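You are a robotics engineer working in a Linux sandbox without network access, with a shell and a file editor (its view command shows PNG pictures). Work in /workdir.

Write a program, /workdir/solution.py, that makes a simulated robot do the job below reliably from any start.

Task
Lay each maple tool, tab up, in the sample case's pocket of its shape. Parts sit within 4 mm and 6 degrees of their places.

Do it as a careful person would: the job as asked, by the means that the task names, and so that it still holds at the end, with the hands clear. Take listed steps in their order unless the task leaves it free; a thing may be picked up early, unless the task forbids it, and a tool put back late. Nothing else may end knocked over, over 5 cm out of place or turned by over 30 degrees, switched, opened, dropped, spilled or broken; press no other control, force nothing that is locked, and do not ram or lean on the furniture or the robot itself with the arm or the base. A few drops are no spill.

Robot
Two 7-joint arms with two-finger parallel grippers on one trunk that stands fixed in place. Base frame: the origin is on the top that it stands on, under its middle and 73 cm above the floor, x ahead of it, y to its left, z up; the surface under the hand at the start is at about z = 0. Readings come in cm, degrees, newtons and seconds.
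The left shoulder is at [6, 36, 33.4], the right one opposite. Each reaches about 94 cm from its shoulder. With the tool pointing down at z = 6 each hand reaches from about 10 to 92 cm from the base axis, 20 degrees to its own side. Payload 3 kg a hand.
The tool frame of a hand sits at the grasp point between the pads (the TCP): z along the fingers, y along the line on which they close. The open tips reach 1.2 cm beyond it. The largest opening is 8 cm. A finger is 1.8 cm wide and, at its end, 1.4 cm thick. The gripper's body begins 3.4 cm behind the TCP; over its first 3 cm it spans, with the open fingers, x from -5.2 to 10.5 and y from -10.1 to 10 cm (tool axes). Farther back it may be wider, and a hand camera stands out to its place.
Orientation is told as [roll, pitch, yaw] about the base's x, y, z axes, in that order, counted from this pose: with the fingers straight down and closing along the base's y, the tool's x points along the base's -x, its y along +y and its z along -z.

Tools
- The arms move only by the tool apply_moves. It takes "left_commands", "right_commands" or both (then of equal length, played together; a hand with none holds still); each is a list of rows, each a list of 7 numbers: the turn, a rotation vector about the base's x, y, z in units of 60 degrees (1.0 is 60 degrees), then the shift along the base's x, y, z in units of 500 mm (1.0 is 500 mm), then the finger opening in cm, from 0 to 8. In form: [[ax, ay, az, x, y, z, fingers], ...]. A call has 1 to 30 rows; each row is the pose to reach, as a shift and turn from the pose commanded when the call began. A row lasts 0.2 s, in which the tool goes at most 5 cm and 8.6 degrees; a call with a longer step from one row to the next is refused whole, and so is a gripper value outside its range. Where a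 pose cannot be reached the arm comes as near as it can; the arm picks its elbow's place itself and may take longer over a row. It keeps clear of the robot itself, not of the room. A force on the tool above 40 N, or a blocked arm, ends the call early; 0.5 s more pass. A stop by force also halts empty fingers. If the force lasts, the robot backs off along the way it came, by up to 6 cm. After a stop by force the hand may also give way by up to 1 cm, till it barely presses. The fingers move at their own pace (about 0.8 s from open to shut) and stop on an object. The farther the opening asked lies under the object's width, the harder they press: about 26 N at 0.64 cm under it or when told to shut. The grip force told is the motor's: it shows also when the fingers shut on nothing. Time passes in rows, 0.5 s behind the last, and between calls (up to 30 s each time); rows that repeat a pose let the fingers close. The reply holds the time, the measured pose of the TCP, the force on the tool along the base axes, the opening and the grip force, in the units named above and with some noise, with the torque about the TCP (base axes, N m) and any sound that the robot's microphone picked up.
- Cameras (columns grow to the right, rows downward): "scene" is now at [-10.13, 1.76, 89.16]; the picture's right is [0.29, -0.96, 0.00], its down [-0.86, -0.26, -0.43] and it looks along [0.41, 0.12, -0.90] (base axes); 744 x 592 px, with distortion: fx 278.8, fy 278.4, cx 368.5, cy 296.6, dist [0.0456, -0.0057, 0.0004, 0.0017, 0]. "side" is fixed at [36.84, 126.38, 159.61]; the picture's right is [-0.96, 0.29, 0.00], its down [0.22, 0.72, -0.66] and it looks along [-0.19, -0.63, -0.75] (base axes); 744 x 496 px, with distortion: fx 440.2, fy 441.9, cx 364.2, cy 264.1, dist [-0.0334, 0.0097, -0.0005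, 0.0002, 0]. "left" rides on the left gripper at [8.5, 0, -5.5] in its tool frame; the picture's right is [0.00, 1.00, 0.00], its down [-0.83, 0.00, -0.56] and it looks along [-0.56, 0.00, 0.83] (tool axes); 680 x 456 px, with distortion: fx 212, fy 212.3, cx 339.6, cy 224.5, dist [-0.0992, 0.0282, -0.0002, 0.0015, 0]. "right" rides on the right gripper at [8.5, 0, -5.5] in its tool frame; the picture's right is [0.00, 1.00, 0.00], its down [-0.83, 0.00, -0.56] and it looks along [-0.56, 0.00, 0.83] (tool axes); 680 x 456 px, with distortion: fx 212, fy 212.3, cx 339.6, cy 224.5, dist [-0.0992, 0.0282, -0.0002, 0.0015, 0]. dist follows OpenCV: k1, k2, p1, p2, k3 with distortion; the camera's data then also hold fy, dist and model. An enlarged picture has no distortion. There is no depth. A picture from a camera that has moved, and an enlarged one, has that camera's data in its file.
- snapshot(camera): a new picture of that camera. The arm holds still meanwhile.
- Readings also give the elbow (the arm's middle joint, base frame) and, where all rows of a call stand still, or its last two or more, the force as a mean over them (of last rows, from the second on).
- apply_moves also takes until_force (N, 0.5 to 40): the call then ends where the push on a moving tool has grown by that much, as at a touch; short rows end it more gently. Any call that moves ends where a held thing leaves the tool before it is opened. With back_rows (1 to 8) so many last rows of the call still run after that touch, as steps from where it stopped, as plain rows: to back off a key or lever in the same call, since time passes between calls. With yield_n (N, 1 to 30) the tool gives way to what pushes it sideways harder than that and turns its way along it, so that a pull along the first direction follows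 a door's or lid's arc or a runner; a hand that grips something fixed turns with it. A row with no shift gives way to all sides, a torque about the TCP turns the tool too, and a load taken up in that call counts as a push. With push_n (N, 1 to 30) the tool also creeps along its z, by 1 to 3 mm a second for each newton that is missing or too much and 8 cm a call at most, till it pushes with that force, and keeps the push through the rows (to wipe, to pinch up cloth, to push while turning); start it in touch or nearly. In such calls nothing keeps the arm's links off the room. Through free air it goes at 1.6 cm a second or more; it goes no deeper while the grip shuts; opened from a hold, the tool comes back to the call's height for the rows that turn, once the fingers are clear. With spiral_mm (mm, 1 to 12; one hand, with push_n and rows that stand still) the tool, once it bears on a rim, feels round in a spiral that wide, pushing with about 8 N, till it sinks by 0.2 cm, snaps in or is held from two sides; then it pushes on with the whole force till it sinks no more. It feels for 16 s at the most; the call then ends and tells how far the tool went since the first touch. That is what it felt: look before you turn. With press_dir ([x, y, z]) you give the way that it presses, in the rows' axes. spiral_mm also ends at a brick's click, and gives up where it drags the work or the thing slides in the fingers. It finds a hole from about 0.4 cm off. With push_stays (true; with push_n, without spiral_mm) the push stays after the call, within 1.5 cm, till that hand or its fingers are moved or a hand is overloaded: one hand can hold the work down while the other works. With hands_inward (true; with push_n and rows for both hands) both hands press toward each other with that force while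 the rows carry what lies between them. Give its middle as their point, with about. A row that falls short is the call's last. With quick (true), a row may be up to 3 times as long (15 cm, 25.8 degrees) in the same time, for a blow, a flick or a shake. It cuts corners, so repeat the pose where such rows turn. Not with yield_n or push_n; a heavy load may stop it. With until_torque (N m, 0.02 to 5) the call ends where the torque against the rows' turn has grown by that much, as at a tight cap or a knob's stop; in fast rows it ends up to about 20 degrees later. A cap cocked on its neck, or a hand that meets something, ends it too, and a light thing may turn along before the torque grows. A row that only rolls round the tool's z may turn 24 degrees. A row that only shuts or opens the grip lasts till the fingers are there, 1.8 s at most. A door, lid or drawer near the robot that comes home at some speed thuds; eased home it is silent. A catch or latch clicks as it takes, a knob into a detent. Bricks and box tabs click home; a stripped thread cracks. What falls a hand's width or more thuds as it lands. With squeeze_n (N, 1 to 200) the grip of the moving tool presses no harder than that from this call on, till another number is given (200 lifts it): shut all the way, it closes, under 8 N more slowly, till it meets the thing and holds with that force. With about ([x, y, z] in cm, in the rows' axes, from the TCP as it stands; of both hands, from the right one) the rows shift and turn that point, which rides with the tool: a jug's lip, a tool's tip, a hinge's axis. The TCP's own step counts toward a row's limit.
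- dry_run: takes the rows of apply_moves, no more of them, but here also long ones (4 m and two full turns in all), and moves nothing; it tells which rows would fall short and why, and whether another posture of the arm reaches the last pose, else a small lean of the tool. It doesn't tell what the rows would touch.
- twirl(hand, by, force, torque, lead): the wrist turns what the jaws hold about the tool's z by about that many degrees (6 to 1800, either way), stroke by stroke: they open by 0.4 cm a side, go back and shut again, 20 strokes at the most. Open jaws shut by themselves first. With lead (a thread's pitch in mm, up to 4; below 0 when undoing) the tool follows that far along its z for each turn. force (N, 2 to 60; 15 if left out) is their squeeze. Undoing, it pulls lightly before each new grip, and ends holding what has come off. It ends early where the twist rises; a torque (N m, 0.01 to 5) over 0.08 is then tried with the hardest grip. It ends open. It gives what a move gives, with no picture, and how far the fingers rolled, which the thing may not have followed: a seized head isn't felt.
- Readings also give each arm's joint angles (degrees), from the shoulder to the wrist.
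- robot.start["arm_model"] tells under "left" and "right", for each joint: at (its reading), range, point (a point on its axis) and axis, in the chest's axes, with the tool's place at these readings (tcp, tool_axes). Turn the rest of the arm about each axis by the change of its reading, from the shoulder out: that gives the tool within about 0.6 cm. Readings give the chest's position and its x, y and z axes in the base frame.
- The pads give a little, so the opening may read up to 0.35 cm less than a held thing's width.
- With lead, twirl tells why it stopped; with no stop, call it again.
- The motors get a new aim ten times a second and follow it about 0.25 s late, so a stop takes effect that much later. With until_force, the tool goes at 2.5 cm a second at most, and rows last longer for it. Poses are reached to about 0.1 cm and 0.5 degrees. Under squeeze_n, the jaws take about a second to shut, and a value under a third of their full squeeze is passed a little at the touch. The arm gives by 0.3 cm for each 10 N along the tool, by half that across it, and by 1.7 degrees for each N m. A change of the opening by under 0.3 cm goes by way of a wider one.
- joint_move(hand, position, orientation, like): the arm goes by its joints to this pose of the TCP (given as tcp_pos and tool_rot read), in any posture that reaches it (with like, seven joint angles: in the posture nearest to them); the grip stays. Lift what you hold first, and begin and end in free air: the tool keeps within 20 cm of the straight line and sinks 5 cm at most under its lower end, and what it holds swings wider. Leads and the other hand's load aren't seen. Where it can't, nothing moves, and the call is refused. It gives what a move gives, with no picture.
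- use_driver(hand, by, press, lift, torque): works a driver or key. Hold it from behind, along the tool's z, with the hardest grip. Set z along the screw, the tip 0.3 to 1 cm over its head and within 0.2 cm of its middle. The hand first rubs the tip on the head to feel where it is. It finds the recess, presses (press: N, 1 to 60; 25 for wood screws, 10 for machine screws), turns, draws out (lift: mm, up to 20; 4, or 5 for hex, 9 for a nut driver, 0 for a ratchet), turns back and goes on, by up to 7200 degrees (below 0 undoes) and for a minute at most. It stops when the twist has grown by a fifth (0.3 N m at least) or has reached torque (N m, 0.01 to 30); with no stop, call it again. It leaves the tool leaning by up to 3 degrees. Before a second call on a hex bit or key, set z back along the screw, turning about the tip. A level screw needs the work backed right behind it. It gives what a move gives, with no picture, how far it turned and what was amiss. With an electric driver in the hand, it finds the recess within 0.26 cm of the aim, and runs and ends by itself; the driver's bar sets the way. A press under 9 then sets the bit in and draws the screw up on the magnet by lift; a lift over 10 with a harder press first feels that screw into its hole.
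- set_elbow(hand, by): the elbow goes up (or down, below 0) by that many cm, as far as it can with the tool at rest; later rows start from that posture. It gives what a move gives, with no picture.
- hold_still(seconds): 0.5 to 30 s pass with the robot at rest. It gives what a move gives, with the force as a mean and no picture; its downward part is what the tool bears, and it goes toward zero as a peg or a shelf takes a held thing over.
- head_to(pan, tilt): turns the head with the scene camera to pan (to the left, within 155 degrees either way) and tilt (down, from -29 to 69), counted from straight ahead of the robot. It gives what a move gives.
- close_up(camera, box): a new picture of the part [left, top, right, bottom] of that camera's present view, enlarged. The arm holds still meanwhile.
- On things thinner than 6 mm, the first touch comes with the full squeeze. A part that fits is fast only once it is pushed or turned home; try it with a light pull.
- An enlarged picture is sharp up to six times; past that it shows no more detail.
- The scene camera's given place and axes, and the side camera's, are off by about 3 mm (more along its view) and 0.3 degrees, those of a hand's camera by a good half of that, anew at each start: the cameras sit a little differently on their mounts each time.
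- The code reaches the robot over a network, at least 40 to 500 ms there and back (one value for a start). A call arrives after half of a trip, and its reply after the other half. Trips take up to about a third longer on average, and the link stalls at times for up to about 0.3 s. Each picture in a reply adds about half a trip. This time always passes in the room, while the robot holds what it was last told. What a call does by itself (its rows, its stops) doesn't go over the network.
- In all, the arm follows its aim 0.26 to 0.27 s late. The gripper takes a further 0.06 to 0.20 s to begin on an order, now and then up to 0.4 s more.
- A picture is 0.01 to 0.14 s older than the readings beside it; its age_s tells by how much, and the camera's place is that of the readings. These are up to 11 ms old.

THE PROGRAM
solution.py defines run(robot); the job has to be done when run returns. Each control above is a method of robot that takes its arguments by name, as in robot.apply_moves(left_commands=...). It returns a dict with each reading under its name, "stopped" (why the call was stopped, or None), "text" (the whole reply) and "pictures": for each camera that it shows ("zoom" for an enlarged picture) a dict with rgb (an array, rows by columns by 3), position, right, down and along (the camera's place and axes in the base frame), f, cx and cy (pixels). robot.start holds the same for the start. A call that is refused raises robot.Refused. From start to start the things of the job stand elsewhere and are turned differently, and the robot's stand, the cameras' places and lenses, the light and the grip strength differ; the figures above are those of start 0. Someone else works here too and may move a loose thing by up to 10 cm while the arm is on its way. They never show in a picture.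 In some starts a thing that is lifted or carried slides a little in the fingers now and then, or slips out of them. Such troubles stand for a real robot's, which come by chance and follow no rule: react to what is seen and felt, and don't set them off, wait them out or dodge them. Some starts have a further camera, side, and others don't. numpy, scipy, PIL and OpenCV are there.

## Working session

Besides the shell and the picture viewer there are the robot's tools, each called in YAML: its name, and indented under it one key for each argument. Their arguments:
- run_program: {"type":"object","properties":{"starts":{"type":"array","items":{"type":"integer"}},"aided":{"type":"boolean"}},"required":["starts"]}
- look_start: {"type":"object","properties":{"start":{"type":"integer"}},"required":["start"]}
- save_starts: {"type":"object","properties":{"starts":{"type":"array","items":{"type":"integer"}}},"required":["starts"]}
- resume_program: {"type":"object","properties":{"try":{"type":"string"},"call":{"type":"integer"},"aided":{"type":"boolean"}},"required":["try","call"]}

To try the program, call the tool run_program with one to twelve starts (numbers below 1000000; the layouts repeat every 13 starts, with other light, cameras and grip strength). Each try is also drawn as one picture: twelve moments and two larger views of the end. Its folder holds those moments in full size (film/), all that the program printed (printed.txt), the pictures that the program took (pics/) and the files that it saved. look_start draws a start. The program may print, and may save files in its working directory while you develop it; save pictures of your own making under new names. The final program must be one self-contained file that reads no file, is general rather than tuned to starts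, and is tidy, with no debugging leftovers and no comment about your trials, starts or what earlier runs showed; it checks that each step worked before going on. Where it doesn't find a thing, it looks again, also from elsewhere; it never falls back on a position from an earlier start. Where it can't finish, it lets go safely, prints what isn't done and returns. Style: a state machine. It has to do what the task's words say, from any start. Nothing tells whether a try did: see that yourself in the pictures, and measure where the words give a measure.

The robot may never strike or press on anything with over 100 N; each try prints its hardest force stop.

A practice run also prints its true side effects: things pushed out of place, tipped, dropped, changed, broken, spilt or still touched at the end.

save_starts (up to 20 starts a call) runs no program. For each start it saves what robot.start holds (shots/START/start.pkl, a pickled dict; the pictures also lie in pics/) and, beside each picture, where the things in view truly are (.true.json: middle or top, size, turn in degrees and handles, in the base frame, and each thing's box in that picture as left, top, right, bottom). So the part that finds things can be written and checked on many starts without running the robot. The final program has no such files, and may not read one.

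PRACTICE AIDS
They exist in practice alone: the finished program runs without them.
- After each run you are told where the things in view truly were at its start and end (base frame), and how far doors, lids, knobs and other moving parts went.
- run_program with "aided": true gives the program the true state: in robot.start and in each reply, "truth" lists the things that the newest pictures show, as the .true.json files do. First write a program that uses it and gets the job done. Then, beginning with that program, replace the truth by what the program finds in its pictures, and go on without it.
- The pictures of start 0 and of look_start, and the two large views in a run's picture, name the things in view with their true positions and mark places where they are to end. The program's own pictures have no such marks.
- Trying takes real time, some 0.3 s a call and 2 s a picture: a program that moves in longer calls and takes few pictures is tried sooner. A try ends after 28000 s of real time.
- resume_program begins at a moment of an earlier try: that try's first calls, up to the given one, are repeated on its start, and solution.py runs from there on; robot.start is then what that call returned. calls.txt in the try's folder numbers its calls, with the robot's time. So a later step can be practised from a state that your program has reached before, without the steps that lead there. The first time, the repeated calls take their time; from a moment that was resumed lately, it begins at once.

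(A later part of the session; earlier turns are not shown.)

```bash
cd /workdir; wc -l src/*.py; cat src/00_head.py src/10_shapes.py
```

```text
  116 src/00_head.py
  154 src/10_shapes.py
  278 src/20_arm.py
  331 src/30_vision.py
  140 src/40_robot.py
   28 src/45_look.py
  309 src/50_plan.py
   52 src/55_scene.py
  345 src/60_job.py
 1753 total
"""Lay each maple tool, tab up, in the sample case's pocket of its shape.

Units are cm, degrees and newtons; poses are 4 x 4 matrices in the robot's base frame.
"""
import copy
import itertools
from dataclasses import dataclass, field

import cv2
import numpy as np
from scipy.ndimage import map_coordinates
from scipy.spatial import ConvexHull, cKDTree
from scipy.spatial.transform import Rotation

HANDS = ("left", "right")
UP = np.array([0.0, 0.0, 1.0])


# ---------------------------------------------------------------- geometry

def shift(x=0.0, y=0.0, z=0.0):
    """The pose shifted by this much; arrays give a stack of poses."""
    steps = np.stack(np.broadcast_arrays(x, y, z), -1)
    pose = np.tile(np.eye(4), steps.shape[:-1] + (1, 1))
    pose[..., :3, 3] = steps
    return pose


def turn(x=0.0, y=0.0, z=0.0):
    """The pose turned by this rotation vector; arrays give a stack of poses."""
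    spins = np.stack(np.broadcast_arrays(x, y, z), -1)
    pose = np.tile(np.eye(4), spins.shape[:-1] + (1, 1))
    pose[..., :3, :3] = Rotation.from_rotvec(spins, degrees=True).as_matrix()
    return pose


def inverse(pose):
    return np.linalg.inv(pose)


def place(pose, points):
    """The points of a frame, seen from where its pose is given; a stack of poses gives a stack of point sets."""
    offsets = pose[:, None, :3, 3] if pose.ndim == 3 else pose[:3, 3]
    return np.asarray(points, float) @ pose[..., :3, :3].swapaxes(-1, -2) + offsets


def unit(vectors):
    return vectors / np.maximum(np.linalg.norm(vectors, axis=-1, keepdims=True), 1e-9)


def rotation_vectors(matrices):
    """Rotation vectors in radians for a stack of rotation matrices."""
    axes = (matrices - matrices.transpose(0, 2, 1))[:, [2, 0, 1], [1, 2, 0]]
    angles = np.arctan2(np.linalg.norm(axes, axis=1), np.trace(matrices, axis1=1, axis2=2) - 1)
    return np.where(angles[:, None] > 3.14159, UP, unit(axes)) * angles[:, None]


def difference(start, end):
    """Shift and rotation vector, along the base's axes, that lead from one pose to another."""
    spin = Rotation.from_matrix(end[:3, :3] @ start[:3, :3].T).as_rotvec(degrees=True)
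    return end[:3, 3] - start[:3, 3], spin


def apart(a, b):
    """Distance and angle between two poses."""
    return tuple(float(np.linalg.norm(part)) for part in difference(a, b))


def nudged(pose, step, spin=(0, 0, 0)):
    """The pose shifted, and turned about its own origin, along the base's axes."""
    result = turn(*spin) @ pose
    result[:3, 3] = pose[:3, 3] + step
    return result


def between(start, end, count):
    """Evenly spaced poses after `start`, up to `end`."""
    step, spin = difference(start, end)
    return [nudged(start, step * t, spin * t) for t in np.arange(1, count + 1) / count]


def heading(pose):
    return float(np.degrees(np.arctan2(pose[1, 0], pose[0, 0])))


def slant(pose):
    """Angle between the pose's z axis and the vertical."""
    return float(np.degrees(np.arccos(np.clip(pose[2, 2], -1, 1))))


FINGERS_DOWN = turn(y=180)


class Box:
    """An obstacle: the space between two corners given in the frame `pose`."""

    def __init__(self, pose, low, high):
        low, high = np.array(low, float), np.array(high, float)
        self.pose = pose @ shift(*(low + high) / 2)
        self.half = (high - low) / 2
        self.extent = np.abs(self.pose[:3, :3]) @ self.half

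    def local(self, points):
        return (points - self.pose[:3, 3]) @ self.pose[:3, :3]

    def distance(self, points):
        beyond = np.abs(self.local(points)) - self.half
        return np.linalg.norm(np.maximum(beyond, 0), axis=-1) + np.minimum(beyond.max(-1), 0)

    def hides(self, eye, points):
        """Which of the points the box hides from the eye."""
        origin = self.local(eye)
        rays = self.local(points) - origin + 1e-9
        a, b = (-self.half - origin) / rays, (self.half - origin) / rays
        enter, leave = np.minimum(a, b).max(-1), np.maximum(a, b).min(-1)
        return (enter < leave) & (enter < 1) & (leave > 0)


# ---------------------------------------------------------------- the tools and the case

BODY_HEIGHT, TAB_TOP, TAB_THICKNESS = 1.5, 3.5, 0.8
FOAM_TOP, POCKET_FLOOR, POCKET_PLAY = 5.75, 4.3, 0.18
EDGE_SPACING = 0.2


def arc(x, y, radius, first, last, pieces=None):
    pieces = pieces or int(abs(last - first) / 25) + 1
    angles = np.radians(np.linspace(first, last, pieces + 1))
    return list(zip(x + radius * np.cos(angles), y + radius * np.sin(angles)))


def ring(x, radius, pieces=16):
    return arc(x, 0, radius, 0, 360, pieces)[:-1]


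def mirrored(half):
    """The whole outline for the half on the positive side of the x axis."""
    return half + [(x, -y) for x, y in half[::-1] if abs(y) > 1e-6]


def along_outline(loop, spacing):
    """Evenly spaced points on a closed outline, and its direction at each."""
    points, directions = [], []
    for a, b in zip(loop, np.roll(loop, -1, 0)):
        count = max(round(np.linalg.norm(b - a) / spacing), 1)
        points += [a + (b - a) * (k + 0.5) / count for k in range(count)]
        directions += [unit(b - a)] * count
    return np.array(points), np.array(directions)


class Shape:
    """A tool: a flat body with an upright tab along its x axis. Its frame is under the middle of the body.

    Given in mm: its pocket's place in the case, its tab's middle and length, its outline (anticlockwise), its holes."""

    def __init__(self, name, pocket, tab, outline, holes=(), reversible=False):
        self.name = name
        self.seats = [shift(*np.divide(pocket, 10), POCKET_FLOOR) @ turn(z=spin) for spin in (0, 180)[:1 + reversible]]
        self.outline = np.array(outline) / 10
        self.tab = np.array([tab[0] / 10, tab[1] / 10, (BODY_HEIGHT + TAB_TOP) / 2])
        self.tab_size = np.array([tab[2] / 10, TAB_THICKNESS, TAB_TOP - BODY_HEIGHT])
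        self.radius = float(np.linalg.norm(self.outline, axis=1).max())
        self.corners, self.faces, self.walls = np.zeros((0, 3)), [], np.zeros((0, 4), int)
        self.edge_points, self.edge_directions = np.zeros((0, 3)), np.zeros((0, 3))
        self.add_prism([self.outline] + [np.array(hole) / 10 for hole in holes], (0.03, BODY_HEIGHT - 0.03))
        tab_outline = self.tab[:2] + np.array([(1, 1), (-1, 1), (-1, -1), (1, -1)]) * (self.tab_size[:2] / 2 - 0.03)
        self.add_prism([tab_outline], (BODY_HEIGHT, TAB_TOP - 0.03))
        self.spheres = np.array([(*point, 0.75, 0.7) for point in along_outline(self.outline, 0.1)[0][::14]])

    def pocket_rim(self):
        """Points on the rim of its pocket, and the rim's direction there, in the case's frame."""
        points, directions = along_outline(self.outline, EDGE_SPACING)
        rim = points + POCKET_PLAY * directions[:, ::-1] * [1, -1]
        foam = rim + 0.2 * directions[:, ::-1] * [1, -1]
        clear = np.linalg.norm(foam[:, None] - points, axis=2).min(1) > POCKET_PLAY + 0.18
        return np.c_[np.insert(rim + self.seats[0][:2, 3], 2, FOAM_TOP, 1), np.insert(directions, 2, 0, 1)][clear]

    def boxes(self, pose, margin=0.0):
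        spans = [(np.r_[self.outline.min(0), 0], np.r_[self.outline.max(0), BODY_HEIGHT]),
                 (self.tab - self.tab_size / 2, self.tab + self.tab_size / 2)]
        return [Box(pose, low - margin, high + margin) for low, high in spans]

    def add_prism(self, loops, heights):
        faces = [[], []]
        for loop in loops:
            points, directions = along_outline(loop, EDGE_SPACING)
            for face, height in zip(faces, heights):
                face.append(len(self.corners) + np.arange(len(loop)))
                self.corners = np.vstack([self.corners, np.insert(loop, 2, height, 1)])
                self.add_edges(np.insert(points, 2, height, 1), np.insert(directions, 2, 0, 1))
            low, high = faces[0][-1], faces[1][-1]
            self.walls = np.vstack([self.walls, np.c_[low, np.roll(low, 1), np.roll(high, 1), high]])
            sides = unit(np.roll(loop, -1, 0) - loop)
            sharp = loop[(sides * np.roll(sides, 1, 0)).sum(1) < 0.75]
            uprights = np.array([(*corner, z) for corner in sharp for z in np.arange(heights[0] + 0.2, heights[1], 0.3)])
            self.add_edges(uprights.reshape(-1, 3), np.tile(UP, (len(uprights), 1)))
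        self.faces += faces

    def add_edges(self, points, directions):
        self.edge_points = np.vstack([self.edge_points, points])
        self.edge_directions = np.vstack([self.edge_directions, directions])


SHAPES = [
    Shape("stubby driver", (-98.2, 50.9), (-31, 0, 39), mirrored(
        [(65, 3.7), (56.5, 5.5), (44, 3.6), (2.5, 3.6)] + arc(-4.5, 5.5, 6.5, 10, 90) + arc(-57.5, 4.5, 7.5, 90, 180))),
    Shape("mallet", (89.9, 83.7), (12, 0, 39), mirrored(
        arc(63, 23, 4, 0, 90, 2) + arc(39, 23, 4, 90, 180, 2) + [(35, 7)] + arc(-63, 3, 4, 90, 180, 2))),
    Shape("open spanner", (-82.8, 92.8), (0, 0, 39), mirrored(
        [(58.5, 0), (62, 6), (76, 6.2)] + arc(63.3, 0, 14.3, 40, 150) + arc(-59.7, 0, 18.7, 22.5, 140)
        + [(-76, 8.8), (-57.5, 8.5), (-52.3, 0)])),
    Shape("ring spanner", (-99.1, 10.9), (0, 0, 39), mirrored(
        arc(51, 0, 11.5, 0, 148) + arc(-47, 0, 15.4, 23, 180)), [ring(-47, 9, 6), ring(51, 6.5, 6)]),
    Shape("pliers", (100, 19.8), (6, 0, 31), mirrored(
        [(63, 2.8), (31.5, 12.3), (15.8, 14.1), (0, 10.4), (-39.5, 21.4), (-63, 21), (-63, 12.2), (-42, 11.3),
         (-17, 0)])),
    Shape("tape measure", (0.3, 30), (-4, 0, 27),
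          arc(-4.5, 0, 21, 10, 265) + [(25.4, -21), (25.4, -16), (16.8, -15.5)]),
    Shape("magnifier", (-110.1, -39), (16, 0, 33), mirrored(
        arc(47, 3, 4, 0, 90, 2) + arc(-28, 0, 23, 18, 180)), [ring(-28, 16.5)]),
    Shape("plumb bob", (-3.5, -15.1), (-6, 0, 29), mirrored(
        [(36.4, 1.2), (10.4, 9.6), (-23, 9.6), (-26.5, 5.5), (-36.3, 4.7)])),
    Shape("clamp", (4.9, -60.9), (-7, 18.5, 35),
          arc(12.5, 16.5, 8.5, 0, 90) + arc(-26.5, 16.5, 8.5, 90, 180) + arc(-27, -15, 8, 180, 270)
          + [(-24, -23), (-24, 11.5), (9.5, 11.5), (9.5, -11), (-5, -11), (-5, -17), (9.5, -17), (10, -23),
             (16.5, -22.2), (20.5, -17), (29, -17), (29, -25), (35, -25), (35, -3.5), (29, -3.5), (29, -11),
             (21.3, -11)]),
    Shape("dusting brush", (105, -22.2), (-24, 0, 30), mirrored(
        [(55, 10.3), (33.5, 8.2), (18.4, 8.2), (8, 4.3), (-31.4, 6), (-55, 4.1)])),
    Shape("pocket level", (88.9, -89), (0, 0, 30), mirrored([(38, 10), (-38, 10)]),
          [ring(-27.5, 5.5, 12), ring(27.5, 5.5, 12)], reversible=True),
    Shape("angle key", (-105.3, -86.8), (2, 10, 33),
          [(41.4, 5), (31.5, 15.1)] + arc(-36.2, 9.9, 5.2, 90, 270, 6) + [(27.5, 4.7), (31, 1)]
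          + arc(36.2, -9.9, 5.2, 180, 360, 6)),
    Shape("try square", (107.9, -70), (13, 17, 39), [(50, 27), (-50, 27), (-50, 7), (31, 7), (31, -27), (50, -27)]),
]


# The case's frame is on the table under its middle: x runs along the hinge to the right, y toward the hinge.
CASE_HALF, CASE_HEIGHT, CASE_RIM = np.array([18.0, 13.1]), 6.4, 1.0
LID_HINGE = shift(0, 13.5, 6.5) @ turn(x=-12)
TABLE_LOW, TABLE_HIGH = np.array([-68.0, -40.0]), np.array([68.0, 45.0])

# The leaflet's frame is on the table under the middle of its board's lower edge, with y pointing away from the reader.
LEAFLET_BOARD, LEAFLET_HALF_WIDTH, LEAFLET_LENGTH, LEAFLET_DEPTH = turn(x=-29.5), 21.0, 30.5, 19.3


def case_boxes(case):
    """The foam, the latch, the four walls, the lid and its handle."""
    (x, y), rim = CASE_HALF, CASE_RIM
    base = [([-x, -y, 0], [x, y, FOAM_TOP]), ([-3, -y - 3.2, 0], [3, -y, 5.8]),
            ([-x, -y, 0], [x, rim - y, CASE_HEIGHT]), ([-x, y - rim, 0], [x, y + 1, CASE_HEIGHT]),
            ([-x, -y, 0], [rim - x, y, CASE_HEIGHT]), ([x - rim, -y, 0], [x, y, CASE_HEIGHT])]
    lid = [([-x, 0, 0], [x, 4.4, 26.8]), ([-5.8, 4.4, 11.6], [5.8, 8.2, 14.2])]
    return [Box(case, *span) for span in base] + [Box(case @ LID_HINGE, *span) for span in lid]


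def leaflet_boxes(leaflet):
    """The board, the foot and the wedge between them."""
    half, board = LEAFLET_HALF_WIDTH, leaflet @ LEAFLET_BOARD
    return [Box(board, [-half, -0.1, 0], [half, 0.6, LEAFLET_LENGTH]),
            Box(leaflet, [-half, 0, 0], [half, LEAFLET_DEPTH, 0.6]),
            Box(board, [-14, 0, 0], [14, 7, 28]), Box(leaflet, [-14, 8, 0], [14, LEAFLET_DEPTH, 13])]


def leaflet_rim():
    """Points on the rim of the leaflet's board, and the rim's direction there."""
    half, length = LEAFLET_HALF_WIDTH, LEAFLET_LENGTH
    outline = along_outline(np.array([(-half, 0.2), (-half, length), (half, length), (half, 0.2)]), 0.4)
    return np.hstack([place(LEAFLET_BOARD, np.insert(part, 1, 0, 1)) for part in outline])
```

```bash
cd /workdir; cat src/20_arm.py src/40_robot.py
```

```text
# ---------------------------------------------------------------- the arms

JOINT_LOW = np.array([-164.0, -99, -164, 6, -164, -33, -209])
JOINT_HIGH = np.array([164.0, 99, 164, 174, 164, 179, 119])
JOINT_SIGN = np.array([1.0, 1, 1, -1, 1, -1, 1])
JOINT_ZERO = np.array([0.0, 0, 0, 0, 0, 180, 45])
POSTURE_SEEDS = [(0, -20), (0, 30), (-30, 30), (30, 30), (-40, -20), (40, -20), (-75, 30), (75, 30)]
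LINKS = [turn(x=twist) @ shift(length, 0, rise) for length, rise, twist in
         [(0, 33.3, 0), (0, 0, -90), (0, 31.6, 90), (8.25, 0, 90), (-8.25, 38.4, -90), (0, 0, 90), (8.8, 0, 90)]]
FLANGE_TO_TCP = shift(z=20.7) @ turn(z=135)
CAMERA_MOUNT = shift(8.5, 0, -5.5) @ turn(y=-34.2) @ turn(z=90)

# Spheres that cover the robot: x, y, z and radius in the frame of each link, of the hand and of the base.
LINK_SPHERES = [
    [(0, 0, 4, 6.5), (0, 0, 10, 6.3)],
    [(0, -7.5, 0, 6), (0, -3, 0, 6), (0, -3, -6, 6), (0, 0, -12, 6), (0, 0, -17, 6)],
    [(0, 0, 3, 6), (0, 0, 7.5, 6), (0, -6, 3, 6), (0, -12, 0, 6), (0, -17, 0, 6)],
    [(0, 0, -10, 6), (2, 1, -5, 5.5), (8, 6, 0, 5.5), (8, 2, 0, 5.5)],
    [(-8, 9.5, 0, 6), (-6, 5, 1, 5.8), (0, 0, 2, 5.5), (0, 0, 6, 5.5)],
    [(0, 0, -23, 6), (0, 4, -18, 5), (0, 7.5, -14, 3.6), (0, 8.5, -10, 3.5), (0, 9, -6, 3.7), (0, 7.5, 0, 5.5),
     (0, 5, 0, 5.5)],
    [(0, 0, 0, 5), (5, 0, 0, 5), (8.5, -1, 0, 5), (8.5, 3.5, 0, 5.2)],
    [(0, 0, 7, 4.9)]]
HAND_SPHERES = (
    [(0, y, z, 2.15) for y in np.linspace(-8.1, 8.1, 9) for z in (-5.4, -8.8)]
    + [(0, y, -7.1, 2.1) for y in (-8.1, 8.1)]
    + [(0, y, -7.0, r) for y, r in ((-5, 2.7), (-2, 3.2), (2, 3.2), (5, 2.7))]
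    + [(0, y, -12.3, 2.5) for y in (-8, -5, 5, 8)]
    + [(-3.9, y, z, 1.6) for y in (-0.7, 0.7) for z in (-5.4, -7.0)])
CAMERA_SPHERES = [(4, 0, -8.5, 1.2), (6.2, 0, -7.6, 1.2), (9.1, 0, -6.4, 2.3)]
FINGER_SPHERES = [(-0.3, 0.7, 0.55, 0.72), (0.3, 0.7, 0.55, 0.72), (0, 0.9, -0.3, 0.9), (0, 1.4, -1.4, 1.0),
                  (0, 1.7, -2.6, 1.15)]
STAND_SPHERES = np.array(
    [(0, 0, 2.5, 5), (-15, 0, 90, 9)] + [(-1 - 0.2 * rise, 0, 10 + rise, 3.0) for rise in range(0, 74, 4)]
    + [(x, side * 36 + y, z, r) for side in (-1, 1)
       for x, y, z, r in ((-1, 0, 5, 8), (2, 5, 1, 4.6), (2, -5, 1, 4.6), (-5, 3, 2, 4.8), (-5, -3, 2, 4.8))])
MAST_BRACKET = Box(np.eye(4), [-8, -2.8, 4], [7.2, 2.8, 10.6])


def hand_spheres(opening, margin=0.5, camera=True):
    """Spheres that cover the hand, in its tool frame, with a margin round all but the fingers.

    An array of openings gives a stack of such sets."""
    body = np.array(HAND_SPHERES + (CAMERA_SPHERES if camera else [])) + [0, 0, 0, margin]
    shut = np.vstack([body, FINGER_SPHERES, np.multiply(FINGER_SPHERES, [1, -1, 1, 1])])
    sides = np.r_[np.zeros(len(body)), np.repeat([1, -1], len(FINGER_SPHERES))]
    return shut + np.multiply.outer(opening, np.outer(sides, [0, 0.5, 0, 0]))


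HAND_COUNT = len(hand_spheres(0))


def placed_spheres(pose, spheres):
    return np.c_[place(pose, spheres[:, :3]), spheres[:, 3]]


def radii_of(spheres):
    return np.atleast_2d(spheres[..., 3])[0]


class Arm:
    """Kinematics of one arm; joint angles come as rows of seven. The left arm mirrors the right one."""

    def __init__(self, hand):
        self.hand = hand
        self.mirror = -1.0 if hand == "left" else 1.0
        self.base = np.diag([1, self.mirror, 1, 1]) @ shift(6, -36, 0.1)
        self.sphere_link = np.array([link for link, group in enumerate(LINK_SPHERES) for _ in group])
        self.link_spheres = np.array([sphere for group in LINK_SPHERES for sphere in group], float)

    def frames(self, joints):
        """Frames of the base, the seven links and the tool, for each row of joint angles."""
        angles = np.radians(np.atleast_2d(joints) * JOINT_SIGN + JOINT_ZERO)
        spins = np.tile(np.eye(4), angles.shape + (1, 1))
        spins[..., 0, 0] = spins[..., 1, 1] = np.cos(angles)
        spins[..., 1, 0] = np.sin(angles)
        spins[..., 0, 1] = -np.sin(angles)
        frames = np.empty((len(angles), 9, 4, 4))
        frames[:, 0] = self.base
        for i, link in enumerate(LINKS):
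            frames[:, i + 1] = frames[:, i] @ link @ spins[:, i]
        frames[:, 8] = frames[:, 7] @ FLANGE_TO_TCP
        frames[:, 8, :3, 1] *= self.mirror
        return frames

    def tcp(self, joints):
        return self.frames(joints)[0, 8]

    def spheres(self, joints, carried):
        """Centres and radii of the links' spheres, followed by the spheres carried in the tool frame."""
        frames = self.frames(joints)
        own = frames[:, self.sphere_link]
        links = (own[..., :3, :3] @ self.link_spheres[:, :3, None])[..., 0] + own[..., :3, 3]
        centres = np.concatenate([links, place(frames[:, 8], carried[..., :3])], 1)
        return centres, np.r_[self.link_spheres[:, 3], radii_of(carried)]

    def cover(self, joints, carried):
        """The spheres that cover the arm in one posture."""
        centres, radii = self.spheres(joints, carried)
        return np.c_[centres[0], radii]

    def solve(self, joints, goals, rounds, spare=0.0):
        """Least-motion inverse kinematics, as the robot does it. Gives the joints and which goals were met."""
        joints = np.array(joints, float)
        goals = np.broadcast_to(goals, (len(joints), 4, 4))
        free, met = np.ones_like(joints), np.zeros(len(joints), bool)
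        for _ in range(rounds):
            rows = np.flatnonzero(~met)
            if not len(rows):
                break
            frames = self.frames(joints[rows])
            tool = frames[:, 8]
            error = np.c_[(goals[rows, :3, 3] - tool[:, :3, 3]) / 30,
                          rotation_vectors(goals[rows, :3, :3] @ tool[:, :3, :3].transpose(0, 2, 1))]
            met[rows] = np.linalg.norm(error, axis=1) < 1e-3
            axes = frames[:, 1:8, :3, 2] * (JOINT_SIGN * self.mirror)[:, None]
            levers = np.cross(axes, tool[:, None, :3, 3] - frames[:, 1:8, :3, 3]) / 30
            columns = np.concatenate([levers, axes], 2) * free[rows, :, None]
            normal = columns.transpose(0, 2, 1) @ columns + 1e-3 * np.eye(6)
            step = np.degrees(columns @ np.linalg.solve(normal, error[..., None]))[..., 0]
            wanted = joints[rows] + step * np.minimum(1, 20 / (np.abs(step).max(1, keepdims=True) + 1e-9))
            joints[rows] = np.clip(wanted, JOINT_LOW + spare, JOINT_HIGH - spare)
            free[rows] = wanted == joints[rows]
        return joints, met

    def postures(self, goals, rng=None):
        """Different sets of joint angles that put the tool at the goals, and the index of each one's goal.

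        With `rng`, contorted ones are among them."""
        seeds, owners = [], []
        for index, local in enumerate(inverse(self.base) @ goals):
            bearing = np.degrees(np.arctan2(local[1, 3], local[0, 3]))
            roll = (bearing - heading(local) + 180 + 225) % 360 - 225
            for (swing, bend), wrap in itertools.product(POSTURE_SEEDS, (0, -360, 360)):
                if -260 < roll + wrap < 170:
                    seeds.append([bearing - swing, bend, swing, 130, 0, 60, roll + wrap])
                    owners.append(index)
        seeds, owners = np.reshape(seeds, (-1, 7)), np.array(owners, int)
        if rng:
            seeds = seeds + rng.normal(size=seeds.shape) * [20, 40, 40, 20, 60, 30, 60]
        seeds = np.clip(seeds, JOINT_LOW + 8, JOINT_HIGH - 8)
        joints, met = self.solve(seeds, goals[owners], 30, spare=4.0)
        return joints[met], owners[met]

    def follow(self, joints, poses):
        """Joint angles along a tool path for each first posture, and which of these paths can be followed."""
        trail, good = [np.atleast_2d(joints)], True
        for pose in poses:
            reached, met = self.solve(trail[-1], pose, 6)
            inside = np.minimum(reached - JOINT_LOW, JOINT_HIGH - reached).min(1) > 1.5
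            good = good & met & inside & (np.abs(reached - trail[-1]).max(1) < 15)
            trail.append(reached)
        return np.stack(trail, 1), good


ARMS = {hand: Arm(hand) for hand in HANDS}
PARKED = np.array([-80.0, -15, 0, 125, 0, 70, 0])


def other(hand):
    return HANDS[1 - HANDS.index(hand)]


def least_gaps(centres, radii, others, horizon=6.0):
    """For each row of spheres, the least distance between their surfaces and those of the others."""
    low, high = centres.min((0, 1), initial=np.inf), centres.max((0, 1), initial=-np.inf)
    beyond = np.maximum(np.maximum(low - others[:, :3], others[:, :3] - high), 0)
    others = others[np.linalg.norm(beyond, axis=1) < others[:, 3] + radii.max() + horizon]
    squares = (centres ** 2).sum(-1)[..., None] - 2 * centres @ others[:, :3].T + (others[:, :3] ** 2).sum(-1)
    return (np.sqrt(np.maximum(squares, 0)) - radii[:, None] - others[:, 3]).min((1, 2), initial=horizon)


class Space:
    """The free space of one arm among boxes and the rest of the robot."""

    LINK_MARGIN = 1.0
    STAND_MARGIN = 0.7
    ARM_MARGIN = 4.0  # the robot keeps its arms this far from each other and from themselves
    HORIZON = 5.0

    def __init__(self, hand, boxes, other_joints=PARKED):
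        self.arm, self.boxes = ARMS[hand], [*boxes, MAST_BRACKET]
        self.fellow = ARMS[other(hand)].cover(other_joints, hand_spheres(8))
        self.column = placed_spheres(self.arm.base, np.array(LINK_SPHERES[0]))

    def room_clearance(self, centres, radii):
        """For each row of spheres, the least distance to the table and the boxes."""
        nearest = np.minimum(centres[..., 2] - radii, self.HORIZON)
        low, high = (centres - radii[:, None]).min(1), (centres + radii[:, None]).max(1)
        for box in self.boxes:
            middle, reach = box.pose[:3, 3], box.extent + self.HORIZON
            rows = ((low < middle + reach) & (high > middle - reach)).all(1)
            if rows.any():
                near = rows[:, None] & (centres[..., 2] - radii < middle[2] + reach[2])
                nearest[near] = np.minimum(nearest[near], box.distance(centres[near]) - radii[near.nonzero()[1]])
        return nearest.min(1)

    def robot_clearance(self, centres, radii, margins):
        """For each row of spheres, the least distance to the stand, the other arm and this arm's own column."""
        arms = least_gaps(centres, radii + margins, np.vstack([self.fellow, self.column]))
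        return np.minimum(arms, least_gaps(centres, radii + self.STAND_MARGIN, STAND_SPHERES))

    def hand_clearance(self, poses, hand):
        """Clearance of the hand alone at these poses."""
        centres, radii = place(poses, hand[..., :3]), radii_of(hand)
        return np.minimum(self.room_clearance(centres, radii), self.robot_clearance(centres, radii, self.ARM_MARGIN))

    def clearance(self, joints, carried):
        """Clearance of the whole arm for each row of joint angles. `carried` covers the hand, then any load."""
        centres, radii = self.arm.spheres(joints, carried)
        link = np.r_[self.arm.sphere_link, 8 + (np.arange(carried.shape[-2]) >= HAND_COUNT)]
        margins = np.where(link < 9, self.ARM_MARGIN, self.STAND_MARGIN)
        moving, lower, outer, inner = link >= 2, link >= 3, link >= 6, (link == 1) | (link == 2)
        room = self.room_clearance(centres[:, moving], (radii + self.LINK_MARGIN * (link < 7))[moving])
        robot = self.robot_clearance(centres[:, lower], radii[lower], margins[lower])
        a, b = centres[:, outer], centres[:, inner]
        squares = (a ** 2).sum(-1)[:, :, None] - 2 * a @ b.transpose(0, 2, 1) + (b ** 2).sum(-1)[:, None]
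        own = (np.sqrt(np.maximum(squares, 0)) - (radii + margins)[outer][:, None] - radii[inner]).min((1, 2))
        return np.minimum(room, np.minimum(robot, own))

    def route(self, start, goal, carried, rng, margin=2.5, effort=400):
        """Postures joined by free straight lines in joint space, or None."""
        ends = np.array([start, goal])
        end_margins = np.minimum(self.clearance(ends, carried) - 0.3, margin)

        def free_share(a, b):
            line = np.linspace(a, b, int(np.abs(b - a).max() / 2.5) + 2)
            away = np.abs(line[:, None] - ends).max(-1)
            needed = np.minimum((end_margins + 0.06 * np.maximum(away - 4, 0)).min(1), margin)
            blocked = self.clearance(line, carried) < needed
            return (blocked.argmax() - 1) / (len(line) - 1) if blocked.any() else 1.0

        def grow(tree, aim):
            nodes, parents = tree
            index = int(np.linalg.norm((np.array(nodes) - aim) * ROUTE_WEIGHTS, axis=1).argmin())
            share = free_share(nodes[index], aim)
            if share > 0:
                nodes.append(nodes[index] + (aim - nodes[index]) * (1 if share == 1 else 0.8 * share))
                parents.append(index)
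            return share

        def branch(tree):
            index, nodes = len(tree[0]) - 1, []
            while index is not None:
                nodes.append(tree[0][index])
                index = tree[1][index]
            return nodes

        if free_share(*ends) == 1:
            return list(ends)
        trees = [([end], [None]) for end in ends]
        for attempt in range(effort):
            this, that = trees[attempt % 2], trees[1 - attempt % 2]
            middle = ends[0] + (ends[1] - ends[0]) * rng.random() if attempt % 4 < 2 else ends[attempt % 2]
            aim = middle + rng.normal(size=7) * min(12 + attempt / 4, 45)
            if grow(this, np.clip(aim, JOINT_LOW + 4, JOINT_HIGH - 4)) > 0 and grow(that, this[0][-1]) == 1:
                return shortened(branch(trees[0])[::-1] + branch(trees[1])[1:], free_share, rng)
        return None


ROUTE_WEIGHTS = np.array([1.0, 1.2, 0.8, 1.0, 0.5, 0.6, 0.3])


def shortened(path, free_share, rng):
    """The path with its detours cut and needless corners left out."""
    for _ in range(24):
        if len(path) > 2:
            i, j = sorted(rng.choice(len(path) - 1, 2, replace=False))
            a, b = (path[k] + (path[k + 1] - path[k]) * rng.random() for k in (i, j))
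            if free_share(a, b) == 1:
                path = path[:i + 1] + [a, b] + path[j + 1:]
    kept, i = [path[0]], 0
    while i < len(path) - 1:
        i = next(j for j in range(len(path) - 1, i, -1) if j == i + 1 or free_share(path[i], path[j]) == 1)
        kept.append(path[i])
    return kept


# ---------------------------------------------------------------- driving the robot

class Setback(Exception):
    """A step did not work."""


def rows_between(start, poses, stride):
    """The poses, with more of them in between so that no row is longer than the stride allows."""
    rows = []
    for a, b in zip([start] + list(poses), poses):
        distance, angle = apart(a, b)
        rows += between(a, b, int(max(distance / stride, angle / (2.4 * stride))) + 1)
    return rows


class Robot:
    """The robot's controls in terms of poses, and its latest readings."""

    def __init__(self, link):
        self.link, self.reading = link, dict(link.start)
        self.jaws = {hand: 8.0 for hand in HANDS}
        self.mounts = {hand: inverse(self.tcp(hand)) @ Camera(link.start["pictures"][hand]).pose for hand in HANDS}
        self.mounts["scene"] = np.eye(4)
        self.rng = np.random.default_rng(0)

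    def call(self, control, **arguments):
        try:
            reply = getattr(self.link, control)(**arguments)
        except self.link.Refused as refusal:
            raise Setback(f"{control} was refused: {refusal}") from refusal
        self.reading.update(reply)
        return reply

    def joints(self, hand):
        return np.array(self.reading[f"{hand}_joint angles"], float)

    def tcp(self, hand):
        pose = shift(*self.reading[f"{hand}_tcp_pos"])
        pose[:3, :3] = Rotation.from_euler("xyz", self.reading[f"{hand}_tool_rot"], degrees=True).as_matrix()
        return pose @ FINGERS_DOWN

    def width(self, hand):
        return self.reading[f"{hand}_gripper_width"]

    def force(self, hand):
        return np.array(self.reading[f"{hand}_force"], float)

    def space(self, hand, boxes):
        return Space(hand, boxes, self.joints(other(hand)))

    def rows(self, hand, poses):
        steps = [difference(self.tcp(hand), pose) for pose in poses]
        return {f"{hand}_commands": [np.r_[spin / 60, step / 50, self.jaws[hand]].tolist() for step, spin in steps]}

    def glide(self, hand, poses, stride=3.0, **guards):
        """Move the hand through the poses. Gives the reason if it was stopped."""
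        rows = rows_between(self.tcp(hand), poses, stride)
        for part in np.array_split(rows, len(rows) // 31 + 1):
            stopped = self.call("apply_moves", **self.rows(hand, part), **guards)["stopped"]
            if stopped:
                return stopped
        return None

    def move(self, hand, poses, stride=3.0, **guards):
        """Move the hand through poses that should be free."""
        stopped = self.glide(hand, poses, stride, **guards)
        if stopped:
            raise Setback(f"the {hand} hand was stopped: {stopped}")

    def settle(self, hand, pose, point):
        """Bring the hand to a pose nearby, so that what it holds at `point` is within a hair of its place."""
        for share in (1, 0.8, 0.6, 0.6):
            step, spin = difference(self.tcp(hand) @ shift(*point), pose @ shift(*point))
            if np.linalg.norm(step[:2]) < 0.05 and abs(step[2]) < 0.2 and np.abs(spin).max() < 0.5:
                break
            step, spin = difference(self.tcp(hand), pose)
            self.move(hand, [nudged(self.tcp(hand), share * step, share * spin)], stride=1.5)

    def set_jaws(self, hand, opening):
        self.jaws[hand] = float(np.clip(opening, 0, 8))
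        self.call("apply_moves", **self.rows(hand, [self.tcp(hand)] * 2))

    def travel(self, hand, goal, boxes, carried):
        """Take the arm to a posture along a free route."""
        arm = ARMS[hand]
        for _ in range(4):
            route = self.space(hand, boxes).route(self.joints(hand), goal, carried, self.rng)
            if route is not None and self.follow_route(hand, route):
                return
        raise Setback(f"the {hand} arm found no way to {arm.tcp(goal)[:3, 3].round()}")

    def follow_route(self, hand, route):
        """Go through the postures. Tells whether the arm kept to them."""
        arm = ARMS[hand]
        for a, b in zip(route, route[1:]):
            for joints in np.linspace(a, b, int(np.abs((b - a) * ROUTE_WEIGHTS).max() / 50) + 2)[1:]:
                pose = arm.tcp(joints)
                angles = Rotation.from_matrix((pose @ FINGERS_DOWN)[:3, :3]).as_euler("xyz", degrees=True)
                try:
                    reply = self.call("joint_move", hand=hand, position=pose[:3, 3].tolist(),
                                      orientation=angles.tolist(), like=joints.tolist())
                except Setback:
                    return False
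                if reply["stopped"]:
                    raise Setback(f"the {hand} arm was stopped: {reply['stopped']}")
                frames = arm.frames([joints, self.joints(hand)])
                if np.linalg.norm(frames[0, :, :3, 3] - frames[1, :, :3, 3], axis=1).max() > 4:
                    return False
        return True

    def in_the_way(self, camera):
        """Spheres over those parts of the robot that can block this camera."""
        parts = [STAND_SPHERES[STAND_SPHERES[:, 2] < 80]]
        for hand in HANDS:
            spheres = hand_spheres(self.width(hand), margin=0.1, camera=hand != camera)
            parts += [ARMS[hand].cover(self.joints(hand), spheres[:0]), placed_spheres(self.tcp(hand), spheres)]
        return np.vstack(parts)

    def view(self, camera, picture, boxes):
        carrier = self.tcp(camera) if camera in HANDS else Camera(picture).pose
        return View(picture, carrier, self.mounts[camera], boxes, self.in_the_way(camera))

    def snapshot(self, camera, boxes):
        return self.view(camera, self.call("snapshot", camera=camera)["pictures"][camera], boxes)

    def close_up(self, camera, lens, points, boxes):
        """An enlarged picture round these points; `lens` is the camera as it stands."""
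        pixels = lens.project(points)
        middle = (pixels.min(0) + pixels.max(0)) / 2
        half = lens.size * np.clip((np.ptp(pixels, axis=0) / lens.size).max() / 2, 1 / 12, 1 / 2)
        middle = np.clip(middle, half, lens.size - half)
        reply = self.call("close_up", camera=camera, box=np.r_[middle - half, middle + half].astype(int).tolist())
        return self.view(camera, reply["pictures"]["zoom"], boxes)

    def lens(self, hand, tcp=None):
        """The hand's camera, with the hand as it stands or at this pose."""
        tcp = self.tcp(hand) if tcp is None else tcp
        return Camera(self.link.start["pictures"][hand], tcp @ self.mounts[hand])
```

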